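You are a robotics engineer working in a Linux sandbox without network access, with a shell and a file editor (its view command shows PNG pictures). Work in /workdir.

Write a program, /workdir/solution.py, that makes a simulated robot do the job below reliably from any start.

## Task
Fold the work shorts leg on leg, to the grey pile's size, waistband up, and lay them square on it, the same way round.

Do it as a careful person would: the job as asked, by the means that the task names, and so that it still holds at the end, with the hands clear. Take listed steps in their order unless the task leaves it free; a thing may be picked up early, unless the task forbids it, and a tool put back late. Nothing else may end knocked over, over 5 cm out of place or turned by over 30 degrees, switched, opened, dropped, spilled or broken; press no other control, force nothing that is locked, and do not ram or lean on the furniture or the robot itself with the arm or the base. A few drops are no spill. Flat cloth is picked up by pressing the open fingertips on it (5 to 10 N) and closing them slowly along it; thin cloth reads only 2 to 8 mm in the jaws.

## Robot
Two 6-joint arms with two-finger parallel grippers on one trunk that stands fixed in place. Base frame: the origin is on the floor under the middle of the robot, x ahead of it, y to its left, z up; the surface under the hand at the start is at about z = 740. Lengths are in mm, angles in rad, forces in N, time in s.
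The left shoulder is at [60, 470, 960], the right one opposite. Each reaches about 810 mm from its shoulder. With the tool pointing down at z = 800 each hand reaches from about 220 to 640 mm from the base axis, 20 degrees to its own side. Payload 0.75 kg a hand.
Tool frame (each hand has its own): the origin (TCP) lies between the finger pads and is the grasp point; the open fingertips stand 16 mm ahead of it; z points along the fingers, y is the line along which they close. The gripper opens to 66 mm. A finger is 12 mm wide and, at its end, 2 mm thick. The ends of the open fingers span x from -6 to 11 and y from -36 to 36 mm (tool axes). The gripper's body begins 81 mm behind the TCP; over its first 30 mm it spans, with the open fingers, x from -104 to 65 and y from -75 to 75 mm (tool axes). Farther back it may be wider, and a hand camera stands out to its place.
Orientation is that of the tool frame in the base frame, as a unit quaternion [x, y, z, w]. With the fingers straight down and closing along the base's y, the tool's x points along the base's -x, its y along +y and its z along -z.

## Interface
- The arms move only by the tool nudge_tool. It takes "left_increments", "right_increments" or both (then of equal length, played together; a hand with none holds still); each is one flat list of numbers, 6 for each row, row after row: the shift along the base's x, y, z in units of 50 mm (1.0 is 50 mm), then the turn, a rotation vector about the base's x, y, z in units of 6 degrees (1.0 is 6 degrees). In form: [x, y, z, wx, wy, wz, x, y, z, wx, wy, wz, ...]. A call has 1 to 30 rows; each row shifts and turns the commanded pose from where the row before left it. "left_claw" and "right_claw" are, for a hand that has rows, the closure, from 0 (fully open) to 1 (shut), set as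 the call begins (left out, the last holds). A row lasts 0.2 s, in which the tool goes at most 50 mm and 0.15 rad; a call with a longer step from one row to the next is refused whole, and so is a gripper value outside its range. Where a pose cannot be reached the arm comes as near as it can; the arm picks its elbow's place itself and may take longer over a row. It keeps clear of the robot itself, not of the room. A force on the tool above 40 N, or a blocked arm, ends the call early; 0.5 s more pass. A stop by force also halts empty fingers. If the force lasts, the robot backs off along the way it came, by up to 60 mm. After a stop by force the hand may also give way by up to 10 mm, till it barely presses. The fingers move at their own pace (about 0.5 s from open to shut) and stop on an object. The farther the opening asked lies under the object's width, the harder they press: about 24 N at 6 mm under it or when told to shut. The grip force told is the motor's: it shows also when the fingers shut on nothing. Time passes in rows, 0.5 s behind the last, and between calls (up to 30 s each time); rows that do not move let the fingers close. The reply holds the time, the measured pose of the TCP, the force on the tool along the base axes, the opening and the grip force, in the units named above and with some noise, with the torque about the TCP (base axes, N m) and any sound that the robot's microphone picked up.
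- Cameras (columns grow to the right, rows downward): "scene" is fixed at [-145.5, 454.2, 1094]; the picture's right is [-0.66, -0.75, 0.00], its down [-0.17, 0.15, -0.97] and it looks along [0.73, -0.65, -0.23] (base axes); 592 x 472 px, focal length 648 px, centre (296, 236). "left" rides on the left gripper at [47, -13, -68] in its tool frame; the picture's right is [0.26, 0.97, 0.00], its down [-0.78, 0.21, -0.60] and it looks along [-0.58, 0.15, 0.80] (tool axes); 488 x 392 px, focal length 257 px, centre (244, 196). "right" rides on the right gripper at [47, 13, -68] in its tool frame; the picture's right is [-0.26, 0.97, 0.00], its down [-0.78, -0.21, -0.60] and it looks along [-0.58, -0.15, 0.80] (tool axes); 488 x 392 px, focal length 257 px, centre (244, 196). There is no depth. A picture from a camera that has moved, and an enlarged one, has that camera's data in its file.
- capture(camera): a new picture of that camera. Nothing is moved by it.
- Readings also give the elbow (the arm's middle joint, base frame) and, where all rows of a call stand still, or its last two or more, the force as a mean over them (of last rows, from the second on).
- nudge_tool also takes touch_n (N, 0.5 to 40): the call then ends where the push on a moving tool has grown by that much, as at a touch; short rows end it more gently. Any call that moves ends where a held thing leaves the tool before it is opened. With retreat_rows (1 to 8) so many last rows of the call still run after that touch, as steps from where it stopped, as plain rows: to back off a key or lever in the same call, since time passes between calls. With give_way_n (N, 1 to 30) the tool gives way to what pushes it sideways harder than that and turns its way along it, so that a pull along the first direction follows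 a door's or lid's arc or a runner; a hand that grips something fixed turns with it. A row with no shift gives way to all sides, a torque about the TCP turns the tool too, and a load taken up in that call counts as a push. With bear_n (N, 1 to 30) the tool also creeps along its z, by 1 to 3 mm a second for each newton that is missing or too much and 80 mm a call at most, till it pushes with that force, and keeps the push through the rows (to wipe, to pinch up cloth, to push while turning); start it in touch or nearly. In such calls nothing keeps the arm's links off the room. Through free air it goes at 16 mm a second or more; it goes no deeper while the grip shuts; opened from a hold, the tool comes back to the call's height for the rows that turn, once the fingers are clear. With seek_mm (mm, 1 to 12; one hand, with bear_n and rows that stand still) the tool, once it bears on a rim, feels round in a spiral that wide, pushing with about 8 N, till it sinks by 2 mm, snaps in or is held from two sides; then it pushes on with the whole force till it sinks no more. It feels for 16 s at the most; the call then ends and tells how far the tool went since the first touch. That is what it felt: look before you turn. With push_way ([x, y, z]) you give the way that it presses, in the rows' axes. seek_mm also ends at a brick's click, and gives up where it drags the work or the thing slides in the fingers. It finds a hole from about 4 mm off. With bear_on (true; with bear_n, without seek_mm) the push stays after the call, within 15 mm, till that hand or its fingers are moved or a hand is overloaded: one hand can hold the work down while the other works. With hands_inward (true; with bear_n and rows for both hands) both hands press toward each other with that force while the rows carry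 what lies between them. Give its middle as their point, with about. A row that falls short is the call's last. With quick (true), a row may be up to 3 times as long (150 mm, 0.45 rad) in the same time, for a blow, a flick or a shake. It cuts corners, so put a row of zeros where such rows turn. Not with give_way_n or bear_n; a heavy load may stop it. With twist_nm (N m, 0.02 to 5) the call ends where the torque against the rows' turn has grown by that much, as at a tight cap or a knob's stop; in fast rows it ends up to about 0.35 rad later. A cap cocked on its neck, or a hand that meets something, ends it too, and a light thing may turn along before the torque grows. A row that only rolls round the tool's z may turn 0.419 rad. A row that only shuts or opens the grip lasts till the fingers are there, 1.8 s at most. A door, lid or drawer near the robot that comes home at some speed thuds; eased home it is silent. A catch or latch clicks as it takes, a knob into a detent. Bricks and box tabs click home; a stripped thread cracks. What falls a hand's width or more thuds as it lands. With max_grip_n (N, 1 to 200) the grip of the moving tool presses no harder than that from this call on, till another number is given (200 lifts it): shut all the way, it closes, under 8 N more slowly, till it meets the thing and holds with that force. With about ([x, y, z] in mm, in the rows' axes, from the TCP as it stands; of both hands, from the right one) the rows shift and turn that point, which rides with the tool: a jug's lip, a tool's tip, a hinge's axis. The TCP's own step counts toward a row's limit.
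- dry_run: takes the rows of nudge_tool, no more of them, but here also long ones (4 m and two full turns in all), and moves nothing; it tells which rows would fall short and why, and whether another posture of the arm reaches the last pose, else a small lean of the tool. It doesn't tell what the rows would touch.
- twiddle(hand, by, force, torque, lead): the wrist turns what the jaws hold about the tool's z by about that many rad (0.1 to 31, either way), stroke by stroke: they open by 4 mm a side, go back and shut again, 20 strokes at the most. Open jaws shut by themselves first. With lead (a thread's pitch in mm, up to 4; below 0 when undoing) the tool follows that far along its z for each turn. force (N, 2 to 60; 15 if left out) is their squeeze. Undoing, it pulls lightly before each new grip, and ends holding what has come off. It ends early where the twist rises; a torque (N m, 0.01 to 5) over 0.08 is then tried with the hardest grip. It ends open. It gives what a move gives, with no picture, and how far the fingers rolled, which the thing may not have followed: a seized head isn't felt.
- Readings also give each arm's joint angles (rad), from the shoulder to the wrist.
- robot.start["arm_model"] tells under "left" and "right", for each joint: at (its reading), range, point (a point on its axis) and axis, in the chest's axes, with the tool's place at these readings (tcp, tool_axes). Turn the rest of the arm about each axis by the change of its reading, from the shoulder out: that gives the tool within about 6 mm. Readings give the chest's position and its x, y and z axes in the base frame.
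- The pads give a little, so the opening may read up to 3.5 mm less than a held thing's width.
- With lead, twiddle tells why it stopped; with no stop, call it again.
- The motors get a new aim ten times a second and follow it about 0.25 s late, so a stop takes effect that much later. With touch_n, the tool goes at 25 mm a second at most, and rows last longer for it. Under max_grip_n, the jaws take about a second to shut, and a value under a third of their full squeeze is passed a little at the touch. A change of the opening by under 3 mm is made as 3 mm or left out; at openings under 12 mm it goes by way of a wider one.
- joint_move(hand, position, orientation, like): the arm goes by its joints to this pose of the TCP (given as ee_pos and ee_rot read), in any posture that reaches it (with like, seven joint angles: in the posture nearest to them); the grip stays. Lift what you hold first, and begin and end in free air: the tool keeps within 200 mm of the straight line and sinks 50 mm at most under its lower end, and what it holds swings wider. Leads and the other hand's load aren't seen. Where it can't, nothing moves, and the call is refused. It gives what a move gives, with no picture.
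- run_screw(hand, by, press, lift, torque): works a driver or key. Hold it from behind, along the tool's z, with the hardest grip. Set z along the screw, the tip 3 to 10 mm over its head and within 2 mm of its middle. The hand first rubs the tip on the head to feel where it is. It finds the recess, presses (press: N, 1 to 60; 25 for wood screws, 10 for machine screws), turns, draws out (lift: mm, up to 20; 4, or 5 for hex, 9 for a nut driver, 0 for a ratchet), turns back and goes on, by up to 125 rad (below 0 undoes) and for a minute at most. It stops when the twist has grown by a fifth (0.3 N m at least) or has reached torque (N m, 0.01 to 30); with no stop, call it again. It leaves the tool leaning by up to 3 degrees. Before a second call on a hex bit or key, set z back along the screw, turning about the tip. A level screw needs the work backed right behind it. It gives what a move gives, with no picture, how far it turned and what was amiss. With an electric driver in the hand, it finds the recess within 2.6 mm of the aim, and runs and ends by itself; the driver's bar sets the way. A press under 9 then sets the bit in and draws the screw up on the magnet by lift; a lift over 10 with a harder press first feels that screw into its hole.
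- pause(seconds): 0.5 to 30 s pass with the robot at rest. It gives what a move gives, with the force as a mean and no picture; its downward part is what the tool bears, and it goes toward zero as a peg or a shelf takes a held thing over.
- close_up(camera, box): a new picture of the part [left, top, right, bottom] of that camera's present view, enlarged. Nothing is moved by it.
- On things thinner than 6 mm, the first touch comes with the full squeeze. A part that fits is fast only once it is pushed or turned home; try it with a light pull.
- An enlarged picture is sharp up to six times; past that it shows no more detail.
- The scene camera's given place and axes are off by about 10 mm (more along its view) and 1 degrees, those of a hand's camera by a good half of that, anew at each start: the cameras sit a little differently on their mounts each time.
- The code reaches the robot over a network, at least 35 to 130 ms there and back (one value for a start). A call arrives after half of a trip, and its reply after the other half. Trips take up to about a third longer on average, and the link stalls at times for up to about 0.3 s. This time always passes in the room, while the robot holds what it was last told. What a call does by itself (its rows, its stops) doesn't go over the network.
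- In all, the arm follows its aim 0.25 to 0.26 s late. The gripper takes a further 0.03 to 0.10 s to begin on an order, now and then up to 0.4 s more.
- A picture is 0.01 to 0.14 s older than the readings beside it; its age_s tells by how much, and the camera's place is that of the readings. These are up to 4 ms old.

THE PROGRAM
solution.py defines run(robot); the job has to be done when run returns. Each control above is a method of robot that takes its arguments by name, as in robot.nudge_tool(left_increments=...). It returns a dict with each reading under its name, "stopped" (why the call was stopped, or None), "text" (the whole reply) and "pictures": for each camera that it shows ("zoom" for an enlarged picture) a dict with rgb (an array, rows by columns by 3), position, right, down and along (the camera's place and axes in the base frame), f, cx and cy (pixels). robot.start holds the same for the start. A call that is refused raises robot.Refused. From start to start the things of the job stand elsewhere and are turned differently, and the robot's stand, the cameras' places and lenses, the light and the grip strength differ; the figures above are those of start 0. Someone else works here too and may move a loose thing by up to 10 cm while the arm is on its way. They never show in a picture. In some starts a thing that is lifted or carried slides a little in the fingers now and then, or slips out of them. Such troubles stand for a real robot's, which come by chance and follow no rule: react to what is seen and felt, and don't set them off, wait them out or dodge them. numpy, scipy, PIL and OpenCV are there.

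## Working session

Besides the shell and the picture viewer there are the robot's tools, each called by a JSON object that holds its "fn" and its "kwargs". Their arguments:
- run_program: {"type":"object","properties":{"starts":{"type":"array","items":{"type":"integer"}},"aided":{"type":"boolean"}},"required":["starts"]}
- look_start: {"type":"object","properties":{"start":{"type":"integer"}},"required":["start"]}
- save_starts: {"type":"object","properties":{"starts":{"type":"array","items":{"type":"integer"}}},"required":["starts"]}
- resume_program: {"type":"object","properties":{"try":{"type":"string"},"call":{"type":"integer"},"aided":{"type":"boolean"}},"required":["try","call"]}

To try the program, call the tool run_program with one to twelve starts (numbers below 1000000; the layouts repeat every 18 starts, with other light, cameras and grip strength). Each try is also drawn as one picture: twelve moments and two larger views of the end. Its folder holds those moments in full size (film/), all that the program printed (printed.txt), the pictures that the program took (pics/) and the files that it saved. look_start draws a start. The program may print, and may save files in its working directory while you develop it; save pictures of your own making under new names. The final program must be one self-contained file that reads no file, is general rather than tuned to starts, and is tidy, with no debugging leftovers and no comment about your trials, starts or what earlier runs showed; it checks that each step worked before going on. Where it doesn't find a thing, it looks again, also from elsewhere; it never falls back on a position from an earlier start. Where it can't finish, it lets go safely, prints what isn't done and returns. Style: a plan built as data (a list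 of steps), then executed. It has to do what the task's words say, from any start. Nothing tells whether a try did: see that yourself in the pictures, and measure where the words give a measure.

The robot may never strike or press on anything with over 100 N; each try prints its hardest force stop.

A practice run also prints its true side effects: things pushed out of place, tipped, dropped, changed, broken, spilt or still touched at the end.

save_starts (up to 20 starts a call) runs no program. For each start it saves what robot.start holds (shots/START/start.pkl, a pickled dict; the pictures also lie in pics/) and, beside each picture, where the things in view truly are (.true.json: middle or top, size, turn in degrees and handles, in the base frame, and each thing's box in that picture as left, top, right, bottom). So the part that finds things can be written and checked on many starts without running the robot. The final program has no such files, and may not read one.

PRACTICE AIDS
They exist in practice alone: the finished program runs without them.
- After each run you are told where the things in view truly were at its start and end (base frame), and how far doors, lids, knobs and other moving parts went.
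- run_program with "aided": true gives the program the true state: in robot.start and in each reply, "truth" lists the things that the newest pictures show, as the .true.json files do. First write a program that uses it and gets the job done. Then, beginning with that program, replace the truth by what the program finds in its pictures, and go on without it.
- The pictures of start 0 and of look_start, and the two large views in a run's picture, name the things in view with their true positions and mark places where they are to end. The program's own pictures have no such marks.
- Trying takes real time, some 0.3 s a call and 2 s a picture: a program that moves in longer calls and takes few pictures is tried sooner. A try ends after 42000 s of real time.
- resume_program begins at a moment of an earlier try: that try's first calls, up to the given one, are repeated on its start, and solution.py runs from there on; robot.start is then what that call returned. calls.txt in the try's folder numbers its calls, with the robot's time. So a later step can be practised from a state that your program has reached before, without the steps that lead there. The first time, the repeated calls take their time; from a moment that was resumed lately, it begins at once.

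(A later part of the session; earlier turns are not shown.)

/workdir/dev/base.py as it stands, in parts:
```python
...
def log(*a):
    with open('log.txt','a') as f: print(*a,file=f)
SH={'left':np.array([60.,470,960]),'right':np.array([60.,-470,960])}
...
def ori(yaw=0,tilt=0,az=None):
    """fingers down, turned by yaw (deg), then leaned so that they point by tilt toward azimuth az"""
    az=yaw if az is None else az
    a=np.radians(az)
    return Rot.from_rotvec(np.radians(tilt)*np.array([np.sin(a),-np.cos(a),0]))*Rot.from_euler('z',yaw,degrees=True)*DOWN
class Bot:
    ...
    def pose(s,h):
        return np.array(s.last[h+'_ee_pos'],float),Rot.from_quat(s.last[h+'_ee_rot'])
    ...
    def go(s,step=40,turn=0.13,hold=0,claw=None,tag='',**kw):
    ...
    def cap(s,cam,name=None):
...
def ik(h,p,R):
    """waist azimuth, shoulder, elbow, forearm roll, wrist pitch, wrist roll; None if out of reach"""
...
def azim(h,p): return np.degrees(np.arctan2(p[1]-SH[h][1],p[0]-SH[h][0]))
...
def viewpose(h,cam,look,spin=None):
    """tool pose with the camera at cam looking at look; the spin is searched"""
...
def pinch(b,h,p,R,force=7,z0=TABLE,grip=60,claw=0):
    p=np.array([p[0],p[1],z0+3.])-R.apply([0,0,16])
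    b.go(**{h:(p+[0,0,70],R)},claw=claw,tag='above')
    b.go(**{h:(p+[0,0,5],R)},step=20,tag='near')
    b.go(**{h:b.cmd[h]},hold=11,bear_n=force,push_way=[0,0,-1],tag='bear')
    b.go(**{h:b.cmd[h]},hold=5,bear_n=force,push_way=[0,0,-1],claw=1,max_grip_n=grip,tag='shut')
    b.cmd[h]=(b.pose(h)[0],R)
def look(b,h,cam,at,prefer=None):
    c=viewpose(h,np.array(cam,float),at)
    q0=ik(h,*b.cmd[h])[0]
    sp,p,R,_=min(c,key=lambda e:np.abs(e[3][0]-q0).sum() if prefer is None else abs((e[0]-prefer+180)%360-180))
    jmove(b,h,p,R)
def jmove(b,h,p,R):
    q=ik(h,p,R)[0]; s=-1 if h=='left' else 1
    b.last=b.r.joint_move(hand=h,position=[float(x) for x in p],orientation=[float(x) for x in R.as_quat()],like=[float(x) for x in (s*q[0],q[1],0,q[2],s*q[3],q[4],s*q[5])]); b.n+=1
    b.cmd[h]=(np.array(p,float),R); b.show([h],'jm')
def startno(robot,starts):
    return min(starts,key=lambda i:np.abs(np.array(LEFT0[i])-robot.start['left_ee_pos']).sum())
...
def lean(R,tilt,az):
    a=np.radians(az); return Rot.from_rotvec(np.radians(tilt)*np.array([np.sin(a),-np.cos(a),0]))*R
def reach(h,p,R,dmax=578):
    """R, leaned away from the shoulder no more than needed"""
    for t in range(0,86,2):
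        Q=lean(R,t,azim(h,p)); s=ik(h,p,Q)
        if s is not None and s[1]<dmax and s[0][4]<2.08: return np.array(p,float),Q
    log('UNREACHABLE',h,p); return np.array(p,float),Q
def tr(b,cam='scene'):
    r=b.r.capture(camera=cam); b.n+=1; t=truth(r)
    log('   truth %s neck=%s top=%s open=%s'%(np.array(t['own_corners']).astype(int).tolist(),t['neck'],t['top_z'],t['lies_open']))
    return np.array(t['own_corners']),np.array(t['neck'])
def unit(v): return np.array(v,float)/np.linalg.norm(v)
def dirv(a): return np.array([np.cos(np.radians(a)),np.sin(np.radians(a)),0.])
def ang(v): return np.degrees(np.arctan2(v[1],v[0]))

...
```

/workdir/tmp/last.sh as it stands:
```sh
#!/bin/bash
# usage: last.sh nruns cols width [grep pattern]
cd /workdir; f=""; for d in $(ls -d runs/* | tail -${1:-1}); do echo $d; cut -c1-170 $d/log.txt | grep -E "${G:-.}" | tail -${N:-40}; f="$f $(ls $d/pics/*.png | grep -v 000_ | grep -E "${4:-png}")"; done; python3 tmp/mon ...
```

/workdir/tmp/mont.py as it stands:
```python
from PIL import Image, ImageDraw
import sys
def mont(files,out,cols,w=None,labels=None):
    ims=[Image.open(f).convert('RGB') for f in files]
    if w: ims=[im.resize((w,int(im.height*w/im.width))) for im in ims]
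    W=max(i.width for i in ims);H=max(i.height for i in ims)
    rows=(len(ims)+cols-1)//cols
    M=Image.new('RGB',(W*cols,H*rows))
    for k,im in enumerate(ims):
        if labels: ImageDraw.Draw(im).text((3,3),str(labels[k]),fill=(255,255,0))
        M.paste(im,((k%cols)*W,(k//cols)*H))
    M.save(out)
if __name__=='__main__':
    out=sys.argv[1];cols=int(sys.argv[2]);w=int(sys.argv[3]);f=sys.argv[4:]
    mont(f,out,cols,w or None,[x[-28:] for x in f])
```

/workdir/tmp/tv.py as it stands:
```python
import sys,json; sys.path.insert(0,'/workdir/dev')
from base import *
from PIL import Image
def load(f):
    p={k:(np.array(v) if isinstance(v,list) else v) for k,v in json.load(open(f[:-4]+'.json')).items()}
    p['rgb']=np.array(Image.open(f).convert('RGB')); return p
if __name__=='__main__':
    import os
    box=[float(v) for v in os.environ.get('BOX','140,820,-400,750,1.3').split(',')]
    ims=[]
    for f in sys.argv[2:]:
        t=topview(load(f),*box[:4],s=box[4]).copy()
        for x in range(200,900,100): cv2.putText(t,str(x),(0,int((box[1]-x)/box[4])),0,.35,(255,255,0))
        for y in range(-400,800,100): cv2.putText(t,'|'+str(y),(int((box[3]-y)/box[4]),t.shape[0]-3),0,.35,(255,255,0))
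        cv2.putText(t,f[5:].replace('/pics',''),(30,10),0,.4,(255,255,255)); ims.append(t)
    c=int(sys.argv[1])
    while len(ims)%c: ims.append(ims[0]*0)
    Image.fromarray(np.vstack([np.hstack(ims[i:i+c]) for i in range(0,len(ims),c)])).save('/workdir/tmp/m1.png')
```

```bash
cd /workdir; G='truth|SHORT|shut|lift|UNRE' N=30 tmp/last.sh 4 5 330 right
```

```text
runs/010_start10
#5 shut t=11.1 left p=[384.5 246.8 758.8] dp=[-2.5 -0.6 -5.2] dr=[-0.9 -0.3  0.2] F=[ 1.1 -1.1  8.5] w=8.3 g=19.7 
   truth [[189, -310, 745], [195, 326, 742], [663, 208, 745], [659, -187, 749]] c=[422.0, 10.0, 743.0] neck=[661.0, 9.0, 743.0] top=757.0 open=1.0 {}
   truth [[165, -182, 745], [230, 380, 741], [647, 327, 745], [634, -68, 749]] c=[408.0, 131.0, 753.0] neck=[641.0, 128.0, 742.0] top=850.0 open=0.9 {}
   truth [[165, -182, 745], [230, 380, 741], [647, 327, 745], [634, -68, 749]] neck=[641.0, 128.0, 742.0] top=850.0 open=0.9
   truth [[164, -182, 744], [364, 173, 805], [458, 246, 749], [638, -54, 749]] c=[400.0, 72.0, 785.0] neck=[623.0, 141.0, 742.0] top=983.0 open=0.6 {}
   truth [[164, -182, 744], [361, 177, 804], [458, 245, 748], [638, -54, 749]] neck=[623.0, 141.0, 742.0] top=983.0 open=0.6
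   truth [[162, -181, 743], [391, 44, 749], [427, 130, 766], [638, -55, 749]] c=[402.0, 8.0, 750.0] neck=[616.0, 127.0, 770.0] top=789.0 open=0.49 {}
   truth [[162, -181, 743], [391, 44, 749], [427, 130, 767], [638, -55, 749]] neck=[616.0, 127.0, 770.0] top=787.0 open=0.49
   truth [[164, -181, 742], [392, 47, 748], [427, 131, 766], [638, -55, 749]] c=[401.0, 10.0, 750.0] neck=[616.0, 128.0, 770.0] top=786.0 open=0.49 {}
   truth [[164, -181, 742], [392, 47, 748], [427, 131, 766], [638, -55, 749]] neck=[616.0, 128.0, 770.0] top=786.0 open=0.49
#25 shut t=38.2 right p=[365.5 -88.7 762.2] dp=[ 2.6 -0.7 -1.8] dr=[ 0.2 -0.4 -0.1] F=[-0.4 -2.4 11. ] w=9.9 g=19.2 
   truth [[167, -181, 743], [392, 46, 749], [428, 128, 766], [633, -62, 749]] c=[400.0, 6.0, 750.0] neck=[616.0, 116.0, 774.0] top=789.0 open=0.48 {}
#30 shut t=47.0 left p=[363.5 110.  786. ] dp=[ 3.7 -2.  22. ] dr=[-1.8  0.5 -0.1] F=[-0.3 -0.8 11.1] w=0.0 g=16.0 
   truth [[167, -181, 743], [392, 44, 749], [428, 127, 766], [632, -62, 749]] c=[400.0, 6.0, 749.0] neck=[616.0, 115.0, 775.0] top=789.0 open=0.48 {}
#32 lift t=51.3 left p=[ 360.1  118.7 1077.1] dp=[ 0.3  6.7 -2.9] dr=[-1.3  0.6  1.2] F=[-1.5  6.5  4.9] w=0.0 g=15.7 
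#32 lift t=51.3 right p=[ 364.3  -92.4 1057.1] dp=[  1.4  -4.4 -22.9] dr=[-2.6  1.7 -1.1] F=[ -4.6  -9.8 -12. ] w=9.6 g=18.6 
   truth [[160, -180, 743], [425, -32, 977], [438, 12, 853], [623, -75, 751]] neck=[489.0, -147.0, 752.0] top=1076.0 open=0.31
   truth [[152, -153, 742], [484, 97, 976], [484, 75, 830], [624, -75, 749]] neck=[527.0, -98.0, 749.0] top=1063.0 open=0.32
   truth [[150, -147, 742], [244, 52, 742], [467, 87, 744], [624, -73, 750]] neck=[527.0, -98.0, 754.0] top=807.0 open=0.34
   truth [[149, -145, 742], [226, 44, 741], [469, 89, 743], [624, -73, 750]] c=[384.0, -14.0, 758.0] neck=[527.0, -98.0, 754.0] top=807.0 open=0.34 {}
   truth [[149, -145, 742], [226, 44, 741], [469, 89, 743], [624, -73, 750]] neck=[527.0, -98.0, 754.0] top=807.0 open=0.34
runs/010_start11
#5 shut t=11.2 left p=[444.8 231.8 758.2] dp=[-0.2 -1.1 -5.8] dr=[-0.6 -0.8 -0.2] F=[-1.9  1.   8.1] w=4.3 g=32.0 
   truth [[189, -314, 745], [194, 322, 743], [664, 205, 745], [662, -190, 749]] c=[424.0, 5.0, 743.0] neck=[663.0, 5.0, 743.0] top=757.0 open=1.0 {}
   truth [[210, -177, 745], [216, 381, 742], [639, 376, 747], [672, -17, 749]] c=[430.0, 152.0, 754.0] neck=[656.0, 178.0, 742.0] top=846.0 open=0.88 {}
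   truth [[210, -177, 745], [216, 381, 742], [639, 376, 747], [672, -17, 749]] neck=[656.0, 178.0, 742.0] top=846.0 open=0.88
   truth [[210, -177, 744], [484, 227, 741], [481, 224, 776], [672, -16, 749]] c=[444.0, 101.0, 782.0] neck=[654.0, 179.0, 746.0] top=968.0 open=0.6 {}
   truth [[210, -177, 744], [484, 227, 741], [480, 225, 776], [672, -16, 749]] neck=[654.0, 179.0, 746.0] top=968.0 open=0.6
   truth [[209, -177, 742], [488, 140, 767], [487, 104, 765], [673, -16, 749]] c=[447.0, 30.0, 749.0] neck=[656.0, 136.0, 767.0] top=786.0 open=0.49 {}
   truth [[209, -177, 743], [488, 140, 767], [487, 104, 765], [673, -16, 749]] neck=[656.0, 136.0, 767.0] top=786.0 open=0.49
   truth [[211, -177, 743], [490, 142, 765], [488, 106, 762], [672, -16, 749]] c=[447.0, 32.0, 749.0] neck=[656.0, 137.0, 767.0] top=786.0 open=0.49 {}
   truth [[211, -177, 743], [490, 142, 765], [488, 106, 762], [672, -16, 749]] neck=[656.0, 137.0, 767.0] top=786.0 open=0.49
#25 shut t=36.4 right p=[405.5 -72.2 757.6] dp=[ 4.2 -2.8 -6.4] dr=[ 0.  -0.2 -0.5] F=[ 0.  -2.4 12.7] w=0.0 g=24.9 
   truth [[200, -170, 743], [484, 133, 770], [483, 99, 763], [655, -41, 749]] c=[436.0, 27.0, 749.0] neck=[654.0, 112.0, 767.0] top=786.0 open=0.48 {}
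#30 shut t=46.0 left p=[388.4 128.5 782.9] dp=[ 5.4 -1.2 18.9] dr=[-1.8  0.2 -0.1] F=[-0.5  2.1 10. ] w=1.6 g=31.9 
   truth [[200, -170, 743], [475, 133, 774], [483, 99, 761], [655, -41, 749]] c=[436.0, 27.0, 749.0] neck=[654.0, 112.0, 767.0] top=786.0 open=0.48 {}
#32 lift t=50.2 left p=[ 377.8  132.5 1069.6] dp=[ -5.2   2.8 -10.4] dr=[-0.4  1.1 -0.5] F=[-3.4  5.1 -1.5] w=1.6 g=31.2 
#32 lift t=50.2 right p=[ 402.3  -69.4 1050.9] dp=[  1.    0.  -29.1] dr=[-2.8  1.9 -1.1] F=[ 2.2 -0.8 -4.7] w=0.0 g=25.0 
   truth [[199, -170, 743], [404, 159, 976], [484, 117, 763], [655, -41, 749]] neck=[652.0, 107.0, 767.0] top=1066.0 open=0.5
   truth [[189, -162, 744], [525, 202, 946], [482, 116, 756], [655, -41, 749]] neck=[652.0, 107.0, 767.0] top=1043.0 open=0.52
   truth [[189, -162, 744], [347, 242, 753], [480, 116, 751], [655, -41, 749]] neck=[651.0, 107.0, 767.0] top=803.0 open=0.58
   truth [[189, -162, 744], [350, 243, 757], [480, 116, 751], [655, -41, 749]] c=[441.0, 67.0, 751.0] neck=[651.0, 107.0, 767.0] top=802.0 open=0.58 {}
   truth [[189, -162, 744], [350, 243, 757], [480, 116, 751], [655, -41, 749]] neck=[651.0, 107.0, 767.0] top=802.0 open=0.58
runs/010_start13
#5 shut t=15.1 left p=[386.9 247.1 758.2] dp=[-0.1 -0.3 -5.8] dr=[-1.  -0.6 -0.1] F=[ 0.5 -0.2  9.4] w=7.0 g=6.4 
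   truth [[189, -313, 744], [195, 322, 742], [664, 204, 745], [660, -191, 749]] c=[423.0, 5.0, 743.0] neck=[663.0, 5.0, 742.0] top=756.0 open=1.0 {}
   truth [[171, -188, 745], [219, 358, 741], [643, 330, 745], [640, -65, 749]] c=[411.0, 128.0, 753.0] neck=[642.0, 131.0, 742.0] top=847.0 open=0.89 {}
   truth [[171, -188, 745], [219, 358, 741], [643, 330, 745], [640, -65, 749]] neck=[642.0, 131.0, 742.0] top=847.0 open=0.89
   truth [[171, -188, 744], [218, 195, 752], [539, 284, 744], [640, -64, 749]] c=[404.0, 83.0, 757.0] neck=[641.0, 131.0, 743.0] top=869.0 open=0.7 {}
   truth [[171, -188, 744], [218, 195, 752], [539, 284, 744], [640, -64, 749]] neck=[641.0, 131.0, 743.0] top=869.0 open=0.7
   truth [[165, -190, 742], [226, 11, 758], [515, 87, 760], [642, -65, 749]] c=[403.0, -14.0, 748.0] neck=[637.0, 88.0, 764.0] top=787.0 open=0.48 {}
   truth [[165, -190, 742], [226, 10, 758], [515, 87, 760], [642, -65, 749]] neck=[637.0, 88.0, 764.0] top=787.0 open=0.48
   truth [[168, -192, 742], [224, 10, 758], [516, 88, 760], [642, -65, 749]] c=[403.0, -13.0, 748.0] neck=[638.0, 89.0, 764.0] top=787.0 open=0.48 {}
   truth [[168, -192, 742], [224, 10, 758], [516, 88, 760], [642, -65, 749]] neck=[638.0, 89.0, 764.0] top=787.0 open=0.48
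#25 shut t=41.7 right p=[369.5 -98.8 758.7] dp=[ 2.7 -0.2 -5.3] dr=[ 0.1 -0.2 -0.1] F=[-0.7 -2.2 11.3] w=8.5 g=18.8 
   truth [[168, -192, 742], [237, 1, 760], [514, 78, 757], [637, -70, 749]] c=[401.0, -16.0, 748.0] neck=[634.0, 66.0, 764.0] top=787.0 open=0.47 {}
#30 shut t=50.9 left p=[367.3  98.7 787.5] dp=[ 4.  -2.7 23.5] dr=[-1.9  0.6 -0.2] F=[-0.1  2.4 10.8] w=0.0 g=22.3 
   truth [[168, -192, 742], [239, -1, 761], [513, 77, 757], [638, -70, 749]] c=[402.0, -18.0, 748.0] neck=[634.0, 66.0, 764.0] top=787.0 open=0.47 {}
#32 lift t=55.2 left p=[ 356.3  101.  1079.1] dp=[-7.  -0.4 -0.9] dr=[-2.   0.5 -1.2] F=[-2.5  2.7  8. ] w=0.0 g=22.6 
#32 lift t=55.2 right p=[ 367.4 -102.3 1053.9] dp=[  0.6  -3.7 -26.1] dr=[-3.1  1.5 -1.5] F=[ -3.4  -4.2 -14.2] w=8.1 g=16.9 
   truth [[162, -194, 742], [359, -61, 890], [462, -34, 852], [618, -92, 759]] neck=[438.0, -144.0, 744.0] top=1068.0 open=0.28
   truth [[159, -173, 742], [495, 24, 885], [482, 72, 835], [619, -88, 761]] neck=[520.0, -91.0, 752.0] top=1063.0 open=0.3
   truth [[159, -172, 742], [402, 29, 746], [468, 85, 759], [618, -85, 762]] neck=[525.0, -93.0, 751.0] top=800.0 open=0.34
   truth [[159, -172, 742], [404, 30, 745], [471, 86, 757], [618, -85, 762]] c=[390.0, -21.0, 757.0] neck=[526.0, -93.0, 751.0] top=795.0 open=0.34 {}
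   truth [[159, -172, 742], [404, 30, 745], [471, 86, 757], [618, -85, 762]] neck=[526.0, -93.0, 751.0] top=795.0 open=0.34
runs/010_start15
#5 shut t=11.1 left p=[325.4 262.5 758.5] dp=[ 0.4 -0.4 -5.5] dr=[-0.6 -0.7 -0.2] F=[ 1.1 -0.7  6.6] w=3.8 g=17.1 
   truth [[190, -312, 745], [201, 333, 742], [658, 211, 745], [656, -184, 749]] c=[419.0, 12.0, 743.0] neck=[658.0, 11.0, 742.0] top=761.0 open=0.98 {}
   truth [[152, -190, 745], [283, 433, 752], [632, 318, 745], [617, -76, 749]] c=[394.0, 128.0, 754.0] neck=[625.0, 119.0, 742.0] top=855.0 open=0.92 {}
   truth [[152, -190, 745], [283, 433, 752], [632, 318, 745], [617, -76, 749]] neck=[625.0, 119.0, 742.0] top=855.0 open=0.92
   truth [[152, -190, 744], [228, 165, 880], [444, 291, 751], [623, -46, 749]] c=[368.0, 67.0, 787.0] neck=[578.0, 144.0, 742.0] top=992.0 open=0.62 {}
   truth [[152, -190, 744], [230, 170, 881], [443, 291, 750], [623, -46, 749]] neck=[578.0, 144.0, 742.0] top=992.0 open=0.62
   truth [[151, -190, 744], [192, -71, 754], [368, 175, 769], [623, -46, 749]] c=[362.0, -4.0, 749.0] neck=[558.0, 131.0, 742.0] top=791.0 open=0.51 {}
   truth [[151, -190, 744], [192, -71, 755], [368, 175, 768], [623, -46, 749]] neck=[558.0, 131.0, 742.0] top=791.0 open=0.51
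   truth [[152, -189, 742], [187, -71, 754], [365, 178, 756], [623, -45, 749]] c=[361.0, -2.0, 749.0] neck=[558.0, 131.0, 742.0] top=787.0 open=0.51 {}
   truth [[152, -189, 742], [187, -71, 754], [365, 178, 756], [623, -45, 749]] neck=[558.0, 131.0, 742.0] top=787.0 open=0.51
#25 shut t=36.0 right p=[344.1 -86.2 763.6] dp=[-4.   2.3 -0.4] dr=[0.1 0.2 0.3] F=[-3.1 -1.3 11.7] w=5.3 g=33.7 
   truth [[180, -199, 743], [200, -83, 754], [367, 180, 755], [623, -44, 749]] c=[369.0, -1.0, 748.0] neck=[560.0, 133.0, 742.0] top=781.0 open=0.49 {}
#30 shut t=44.5 left p=[341.5 109.4 792.8] dp=[ 3.8 -1.9 28.8] dr=[-1.8  0.1  0.3] F=[ 0.5  0.1 10.9] w=0.0 g=25.5 
   truth [[180, -198, 743], [202, -84, 754], [367, 178, 760], [623, -44, 749]] c=[370.0, -2.0, 748.0] neck=[560.0, 133.0, 742.0] top=781.0 open=0.49 {}
#32 lift t=48.8 left p=[ 340.6  119.8 1079.4] dp=[ 2.9  8.5 -0.6] dr=[-1.6  0.1  2.3] F=[-0.3  4.8  7.6] w=0.0 g=26.1 
#32 lift t=48.8 right p=[ 351.   -94.7 1056.7] dp=[  2.9  -6.2 -23.3] dr=[-2.6  1.7  0.5] F=[ -6.1  -8.5 -12.4] w=4.9 g=32.8 
   truth [[174, -199, 742], [321, -170, 878], [307, -7, 817], [624, -41, 752]] neck=[494.0, 23.0, 759.0] top=1055.0 open=0.33
   truth [[174, -199, 743], [468, -12, 844], [410, 108, 839], [625, -42, 750]] neck=[505.0, 43.0, 752.0] top=1051.0 open=0.31
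   truth [[173, -198, 744], [407, -44, 746], [478, 145, 741], [625, -42, 750]] neck=[505.0, 41.0, 755.0] top=805.0 open=0.36
   truth [[173, -198, 744], [408, -44, 745], [483, 147, 741], [625, -42, 750]] c=[401.0, -20.0, 757.0] neck=[505.0, 41.0, 755.0] top=805.0 open=0.36 {}
   truth [[173, -198, 744], [408, -44, 745], [483, 147, 741], [625, -42, 750]] neck=[505.0, 41.0, 755.0] top=805.0 open=0.36
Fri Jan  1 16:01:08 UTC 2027
```

View /workdir/runs/010_start10/film.png

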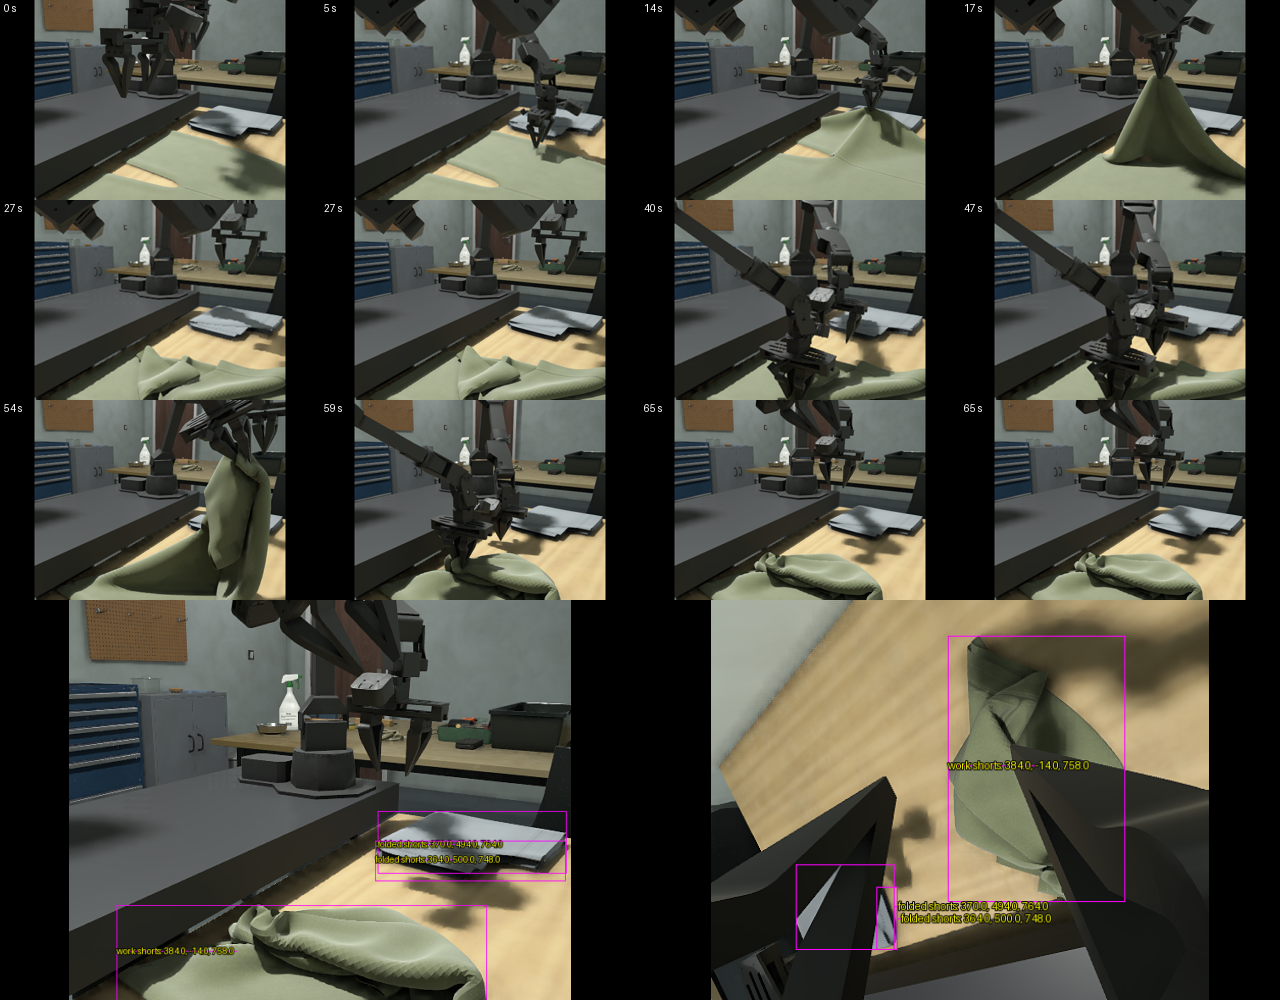

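```bash
cd /workdir; ls runs/010_start10/pics/ | grep png; f=""; for k in 10 13 15 11; do f="$f $(ls runs/010_start$k/pics/*right.png | sed -n 5p)"; done; BOX=140,760,-300,450,1.3 python3 tmp/tv.py 2 $f
```

```text
000_left.png
000_right.png
000_scene.png
008_left.png
010_right.png
011_scene.png
013_right.png
014_scene.png
016_right.png
017_scene.png
022_right.png
023_scene.png
030_right.png
037_left.png
039_scene.png
041_scene.png
043_scene.png
048_right.png
049_scene.png
```

View /workdir/tmp/m1.png

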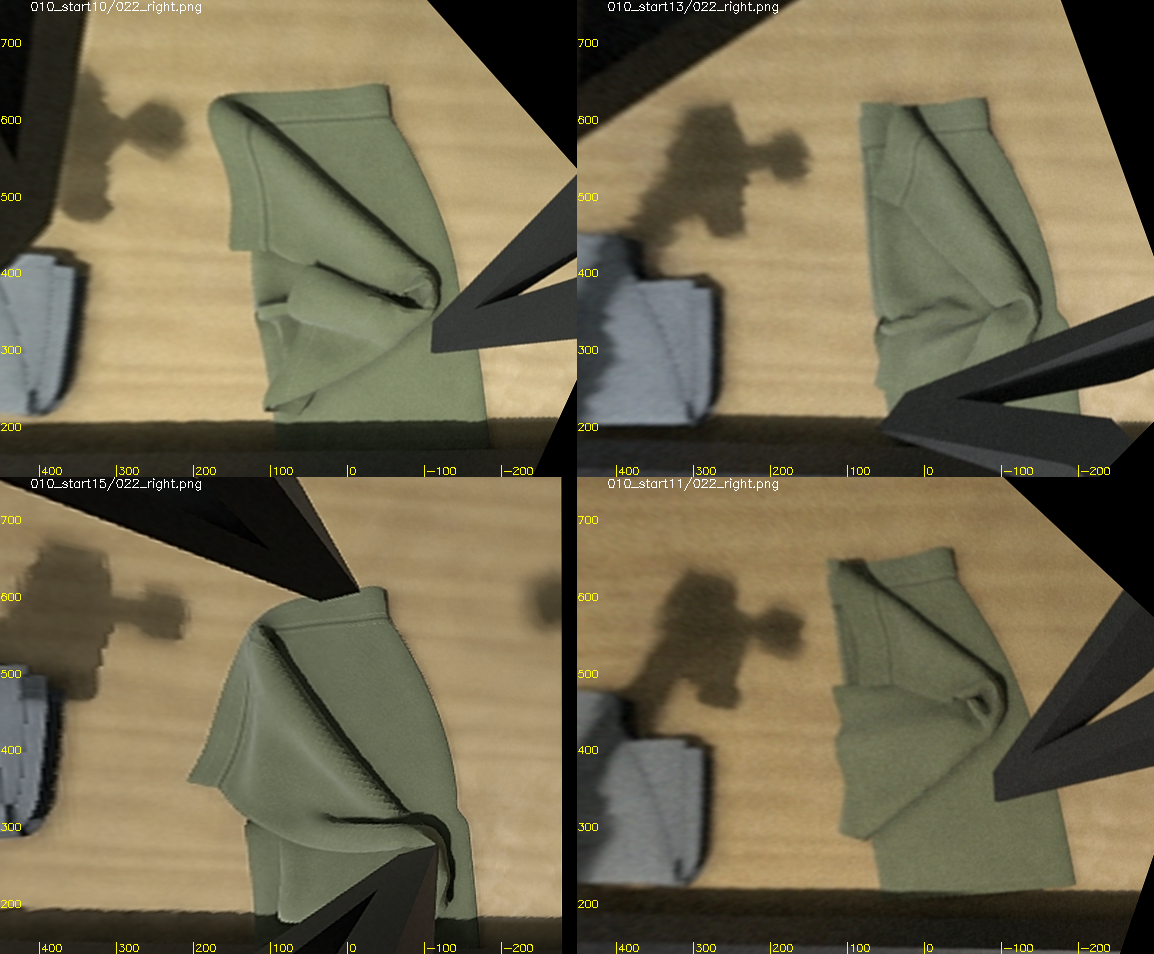

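```bash
cd /workdir
cat > dev/e7.py <<'E'
def run(robot):
    b=Bot(robot,verbose=False)
    first=True
    for h,y in (('left',295),('right',-295)):
        b.go(**{h:([400,y,900],ori(0))})
        p0,R0=b.cmd[h]
        for yaw in (0,45,90,135,180,-135,-90,-45):
            line=[]
            for t,az in ((0,180),(15,180),(30,180),(45,90 if h=='right' else -90)):
                R=lean(ori(yaw),t,az); best=None
                rows=list((np.array([330,y,760])-p0)/50)+list(np.degrees((R*R0.inv()).as_rotvec())/6)+[-0.2,0,0,0,0,0]*16
                r=robot.dry_run(**{h+'_increments':[float(v) for v in rows]})
                if first: log(r['text']); first=False
                line.append(r['text'].replace('\n',' ')[:150])
            log(h,yaw,*line,sep='\n   ')
E
cat dev/base.py dev/e7.py > solution.py
```

```text
(no output)
```

{"fn": "run_program", "kwargs": {"starts": [10]}}

```text
start 10: the program crashed; ended at 2 s after 5 calls; force stops 0; side effects: none; picture: runs/011_start10/film.png
truly, at the start (base frame, mm): work shorts middle [423.0, 0.0, 743.0], its own corners (two of the hem, then the upper outer ends) [[185.0, -317.0, 746.0], [185.0, 317.0, 746.0], [665.0, 198.0, 747.0], [664.0, -195.0, 750.0]], the middle of its top edge [665.0, 0.0, 743.0], 100% lying open; scrap tray middle [280.0, -420.0, 756.0], turned -90.0 degrees
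truly, at the end (base frame, mm): work shorts middle [423.0, 0.0, 743.0], its own corners (two of the hem, then the upper outer ends) [[185.0, -317.0, 746.0], [185.0, 317.0, 746.0], [665.0, 198.0, 747.0], [664.0, -195.0, 750.0]], the middle of its top edge [665.0, 0.0, 743.0], 100% lying open; folded shorts middle [370.0, 494.0, 764.0], turned -94.0 degrees; folded shorts middle [364.0, 500.0, 748.0], turned -97.0 degrees; scrap tray middle [280.0, -420.0, 756.0], turned -90.0 degrees
Traceback (most recent call last):
  File "solution.py", line 193, in run
    log(h,yaw,*line,sep='\n   ')
    ~~~^^^^^^^^^^^^^^^^^^^^^^^^^
TypeError: log() got an unexpected keyword argument 'sep'
```

```bash
cd /workdir; head -12 runs/011_start10/log.txt | cut -c1-600
```

```text
left hand would fall short: row 14, 15, 16, 17 (row 14: the arm would meet the robot's body; short by 8.0 mm and 0.0 rad; no clear posture reaches the last pose from here)
```

```bash
cd /workdir
cat > dev/e7.py <<'E'
import re
def run(robot):
    b=Bot(robot,verbose=False)
    for h,y in (('left',295),('right',-295)):
        b.go(**{h:([400,y,900],ori(0))})
        p0,R0=b.cmd[h]
        for z in (760,800):
          for yaw in (0,45,90,135,180,-135,-90,-45):
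            line=[]
            for t,az in ((0,180),(15,180),(30,180),(40,90),(40,-90)):
                R=lean(ori(yaw),t,az); best=None
                rows=list((np.array([330,y,z])-p0)/50)+list(np.degrees((R*R0.inv()).as_rotvec())/6)+[-0.2,0,0,0,0,0]*16
                r=robot.dry_run(**{h+'_increments':[float(v) for v in rows]})
                m=re.search(r'\(row (\d+): ([^;]*);',r['text'])
                line.append('%3d %-12s'%(330-10*(int(m[1])-2),m[2][-12:]) if m else 'ok              ')
            log(h,z,'%4d'%yaw,*line)
E
cat dev/base.py dev/e7.py > solution.py
```

```text
(no output)
```

{"fn": "run_program", "kwargs": {"starts": [10], "aided": true}}

```text
start 10: the program ran to its end; ended at 22 s after 162 calls; force stops 0; side effects: none; picture: runs/012_start10/film.png
truly, at the start (base frame, mm): work shorts middle [423.0, 0.0, 743.0], its own corners (two of the hem, then the upper outer ends) [[185.0, -317.0, 746.0], [185.0, 317.0, 746.0], [665.0, 198.0, 747.0], [664.0, -195.0, 750.0]], the middle of its top edge [665.0, 0.0, 743.0], 100% lying open; scrap tray middle [280.0, -420.0, 756.0], turned -90.0 degrees
truly, at the end (base frame, mm): work shorts middle [423.0, 0.0, 743.0], its own corners (two of the hem, then the upper outer ends) [[185.0, -317.0, 746.0], [185.0, 317.0, 746.0], [665.0, 198.0, 747.0], [664.0, -195.0, 750.0]], the middle of its top edge [665.0, 0.0, 743.0], 100% lying open; scrap tray middle [280.0, -420.0, 756.0], turned -90.0 degrees; folded shorts middle [370.0, 494.0, 764.0], turned -94.0 degrees; folded shorts middle [364.0, 500.0, 748.0], turned -97.0 degrees; new pawl middle [469.0, -619.0, 761.0], turned -55.0 degrees
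```

```bash
cd /workdir; cat runs/012_start10/log.txt | cut -c1-200
```

```text
left 760    0 210 robot's body 200 robot's body 190 robot's body 250 robot's body 240 robot's body
left 760   45 240 robot's body 230 robot's body 210 robot's body 240 robot's body 250 robot's body
left 760   90 240 robot's body 230 robot's body 220 robot's body 260 robot's body 260 robot's body
left 760  135 260 he shoulder) 230 robot's body 210 robot's body 340 he shoulder) 270 robot's body
left 760  180 340 he shoulder) 340 he shoulder) 340 he shoulder) 340 he shoulder) 280 robot's body
left 760 -135 240 robot's body 220 robot's body 210 robot's body 270 robot's body 340 he shoulder)
left 760  -90 240 robot's body 230 robot's body 220 robot's body 250 robot's body 250 robot's body
left 760  -45 240 robot's body 230 robot's body 210 robot's body 240 robot's body 240 robot's body
left 800    0 200 robot's body 190 robot's body 200 robot's body 210 robot's body 210 robot's body
left 800   45 230 robot's body 220 robot's body 220 robot's body 230 robot's body 240 robot's body
left 800   90 230 robot's body 220 robot's body 220 robot's body 240 robot's body 240 robot's body
left 800  135 270 he shoulder) 220 robot's body 210 robot's body 340 he shoulder) 260 robot's body
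left 800  180 340 he shoulder) 340 he shoulder) 340 he shoulder) 340 he shoulder) 240 robot's body
left 800 -135 230 robot's body 220 robot's body 210 robot's body 250 robot's body 340 he shoulder)
left 800  -90 230 robot's body 220 robot's body 220 robot's body 240 robot's body 240 robot's body
left 800  -45 230 robot's body 220 robot's body 220 robot's body 240 robot's body 220 robot's body
right 760    0 210 robot's body 190 robot's body 190 robot's body 240 robot's body 250 robot's body
right 760   45 240 robot's body 230 robot's body 210 robot's body 240 robot's body 240 robot's body
right 760   90 240 robot's body 220 robot's body 220 robot's body 250 robot's body 250 robot's body
right 760  135 240 robot's body 220 robot's body 210 robot's body 340 he shoulder) 270 robot's body
right 760  180 200 robot's body 190 robot's body 190 robot's body 340 he shoulder) 280 robot's body
right 760 -135 260 he shoulder) 220 robot's body 210 robot's body 270 robot's body 340 he shoulder)
right 760  -90 240 robot's body 230 robot's body 220 robot's body 260 robot's body 260 robot's body
right 760  -45 240 robot's body 230 robot's body 210 robot's body 250 robot's body 240 robot's body
right 800    0 200 robot's body 190 robot's body 200 robot's body 210 robot's body 210 robot's body
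right 800   45 230 robot's body 220 robot's body 210 robot's body 220 robot's body 240 robot's body
right 800   90 230 robot's body 220 robot's body 220 robot's body 240 robot's body 240 robot's body
right 800  135 230 robot's body 220 robot's body 210 robot's body 340 he shoulder) 250 robot's body
right 800  180 200 robot's body 190 robot's body 190 robot's body 340 he shoulder) 200 robot's body
right 800 -135 270 he shoulder) 220 robot's body 210 robot's body 260 robot's body 340 he shoulder)
right 800  -90 230 robot's body 220 robot's body 220 robot's body 240 robot's body 240 robot's body
right 800  -45 230 robot's body 220 robot's body 210 robot's body 240 robot's body 220 robot's body
```

```bash
cd /workdir; python3 tmp/mont.py tmp/m1.png 4 400 runs/010_start*/pics/008_left.png runs/010_start*/pics/030_right.png
```

```text
(no output)
```

View /workdir/tmp/m1.png

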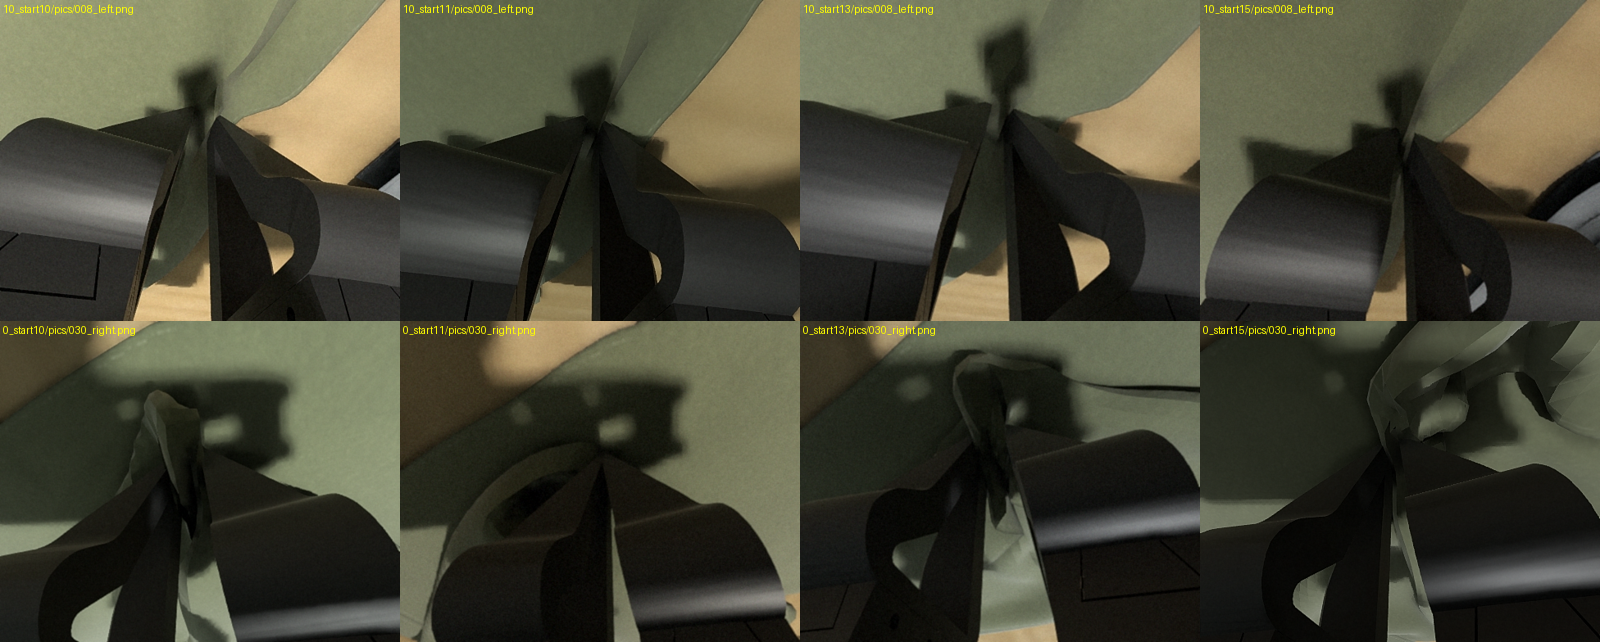

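```bash
cd /workdir; cat >> dev/base.py <<'E'
def yawfor(h,g,yaw):
    """yaw or yaw+180, whichever leaves the wrist nearer its middle"""
    a=azim(h,g); return a+(yaw-a+90)%180-90
def flat(p): return np.array([p[0],p[1],0.])
def up(p,z): return np.array([p[0],p[1],float(z)])
def arc(h,p0,p1,peak,y0,y1,z0=765,z1=770,n=6,dmax=580):
    out=[]
    for s in np.linspace(0,1,n+1)[1:]:
        w=(1-np.cos(np.pi*s))/2
        out.append(reach(h,up(flat(p0)*(1-w)+flat(p1)*w,z0*(1-w)+z1*w+peak*np.sin(np.pi*s)),ori(y0*(1-s)+y1*s),dmax))
    return out
E
cat > dev/e8.py <<'E'
def run(robot):
    b=Bot(robot); k=startno(robot,[10,13,15,11]); L='left'; Rt='right'
    PARK={L:[330,330,1020],Rt:[330,-330,1020]}
    def park(h): b.go(**{h:reach(h,PARK[h],ori(0))},claw=0,step=45)
    def snap(h):
        look(b,h,[430,120 if h==L else -120,1200],[430,0,745],prefer=180); b.cap(h); b.go(**{h:reach(h,b.cmd[h][0]+[0,150 if h==L else -150,0],b.cmd[h][1])}); jmove(b,h,*reach(h,PARK[h],ori(0))); return tr(b)
    def letgo(h,d):
        if k==13: b.go(**{h:reach(h,b.cmd[h][0]+[0,0,25],b.cmd[h][1])})
        b.go(**{h:b.cmd[h]},claw=0.5,hold=2,tag='open'); p,R=b.cmd[h]
        b.go(**{h:[reach(h,p+d*35,R,595),reach(h,p+d*35+[0,0,70],R,595)]},step=15)
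    def hrelay():
        c,_=tr(b); g=flat(c[1])+[30,-27,0]; pinch(b,L,g,ori(0),claw=0.3)
        b.go(left=arc(L,g,[225,0,0],130,0,0),step=25,tag='hrelay'); b.cap(L); tr(b); letgo(L,dirv(-90)); b.cap(L); park(L)
    def hplace():
        c,_=tr(b); g=flat(c[1])+[28,32,0]; g[0]=max(g[0],213); pinch(b,Rt,g,ori(0),claw=0.4); b.cap(Rt)
        b.go(right=arc(Rt,g,flat(c[0])+[30,45,0],70,0,0),step=25,tag='hplace'); tr(b); letgo(Rt,dirv(-90)); park(Rt)
    def wpinch(h,flipped,claw,d):
        c,neck=tr(b); a=ang(neck-c[2])+(50 if flipped else -50)
        g=flat(c[2])+d*dirv(a); y=yawfor(h,g,a-90); p,R=reach(h,up(g,759),ori(y))
        pinch(b,h,g,R,claw=claw); return g,y,a,c
    def wrelay():
        g,y,a,c=wpinch(L,False,0.4,38); t=np.array([525,15,0]); d=unit(t-g)
        b.go(left=arc(L,g,t,90,y,yawfor(L,t,ang(d)+90)),step=25,tag='wrelay'); b.cap(L); tr(b); letgo(L,d); b.cap(L); park(L)
    def wplace():
        g,y,a,c=wpinch(Rt,True,0.4,40); b.cap(Rt); t=flat(c[3])+50*dirv(130)
        b.go(right=arc(Rt,g,t,50,y,y+(130-a+180)%360-180),step=25,tag='wplace'); tr(b); letgo(Rt,dirv(-50)); park(Rt)
    def horiz(az,close):
        z=dirv(az); y=dirv(close); return Rot.from_matrix(np.c_[np.cross(y,z),y,z])
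    if k==15:
        c,_=tr(b); g=flat(c[1])+[28,-24,0]; pinch(b,L,g,ori(0),claw=0.35)
        b.go(left=[([230,250,850],ori(0)),([270,130,980],ori(-20)),([300,30,1020],ori(-45))],step=25,hold=2,tag='hang'); tr(b)
        R=horiz(45,-45); P=b.pose(L)[0]+[0,0,-45]
        jmove(b,Rt,P-dirv(45)*100,R); b.cap(Rt)
        b.go(right=(P+dirv(45)*5,R),step=20,hold=2); b.cap(Rt); b.cap(L)
        b.go(right=b.cmd[Rt],claw=1,max_grip_n=60,hold=3,tag='take'); b.go(left=b.cmd[L],claw=0.3,hold=2); b.go(left=(b.cmd[L][0]+[0,30,70],b.cmd[L][1])); b.cap(Rt); tr(b); park(L)
        R2=lean(ori(-30),0,0); log('R',R.as_matrix())
        Rf=Rot.from_rotvec(dirv(-45)*np.radians(-70))*R
        Rf=Rot.from_euler('z',-45,degrees=True)*Rf
        log('Rf',Rf.as_matrix())
        b.go(right=[([270,-130,930],Slerp([0,1],Rot.concatenate([R,Rf]))(0.5)),([250,-250,820],Rf),([245,-275,785],Rf)],step=25,tag='lay'); tr(b); b.cap(Rt); letgo(Rt,dirv(-90)); park(Rt); snap(L)
        wrelay(); wplace()
    else:
        for f in {10:[hrelay,hplace,0,wrelay,wplace],13:[hrelay,wrelay,0,hplace,wplace],11:[wrelay,hrelay,0,wplace,hplace]}[k]:
            if f: f()
            else: snap(Rt)
    snap(Rt)
E
cat dev/base.py dev/e8.py > solution.py; python3 - <<'E'
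from solution import *
z=dirv(45); y=dirv(-45); R=Rot.from_matrix(np.c_[np.cross(y,z),y,z]); print(R.as_matrix())
for RR in (R,R*Rot.from_euler('z',180,degrees=True)): print(np.round(ik('right',[300,30,975],RR)[0],2))
Rf=Rot.from_euler('z',-45,degrees=True)*Rot.from_rotvec(dirv(-45)*np.radians(-70))*R; print(np.round(Rf.as_matrix(),2), np.round(ik('right',[245,-275,785],Rf)[0],2))
E
```

```text
[[-0.   0.7  0.7]
 [ 0.  -0.7  0.7]
 [ 1.   0.  -0. ]]
[ 1.3  0.4  2.  -2.5  1.  -0.4]
[ 1.3  0.4  2.  -2.5  1.   2.8]
[[ 0.9 -0.   0.3]
 [ 0.  -1.  -0. ]
 [ 0.3  0.  -0.9]] [ 1.   0.1  2.6 -0.9  0.4 -1.2]
```

```bash
cd /workdir; python3 - <<'E'
s=open('dev/e8.py').read()
s=s.replace("([270,130,980],ori(-20)),([300,30,1020],ori(-45))","([270,130,980],ori(20)),([300,30,1020],ori(45))")
a=s.index("        R2=lean"); e=s.index("        b.go(right=[([270,-130")
s=s[:a]+"        Rf=lean(ori(50),20,-60)\n"+s[e:]
s=s.replace("([250,-250,820],Rf),([245,-275,785],Rf)","([250,-250,830],Rf),([245,-268,790],Rf)")
open('dev/e8.py','w').write(s)
E
cat dev/base.py dev/e8.py > solution.py; python3 - <<'E'
from solution import *
z=dirv(45); y=dirv(-45); R=Rot.from_matrix(np.c_[np.cross(y,z),y,z]); Rf=lean(ori(50),20,-60)
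S=Slerp([0,1],Rot.concatenate([R,Rf])); print(np.degrees((Rf*R.inv()).magnitude()))
for s,p in ((0,[230,-40,975]),(0,[300,30,975]),(.25,[285,-50,950]),(.5,[270,-130,930]),(.75,[260,-190,880]),(1,[250,-250,830]),(1,[245,-268,790])): print(ik('right',p,S(s))[0]*57.3)
for p,y in (([270,130,980],20),([300,30,1020],45)): print(ik('left',p,ori(y)))
for h in SH: print([(c[0]) for c in viewpose(h,np.array([430,120 if h=='left' else -120,1200.]),[430,0,745])])
E
```

```text
163.03819016918672
[  84.4   15.4  134.1 -136.4   66.8  -20.5]
[  74.6   25.   115.5 -143.6   56.4  -22.2]
[  85.    26.6  116.2 -104.1   75.1   -9.2]
[ 86.2  22.5 113.9 -71.3  80.8   5.4]
[ 77.8  18.7 115.3 -45.3  73.5  20.7]
[ 60.8  11.7 126.5 -21.2  54.3  25.2]
[ 60.   16.2 131.5 -24.6  45.4  29.4]
(array([-1. ,  0.2,  1.6,  0. ,  1.3, -1.4]), np.float64(456.17978911828175))
(array([-1.1,  0.5,  0.9, -0. ,  1.7, -1.9]), np.float64(564.6237685397242))
[-180, -170, -160, -150, 50, 60, 70, 80, 90, 100, 110, 120, 130, 140, 160, 170]
[-180, -170, -160, -140, -130, -120, -110, -100, -90, -80, -70, -60, -50, 150, 160, 170]
```

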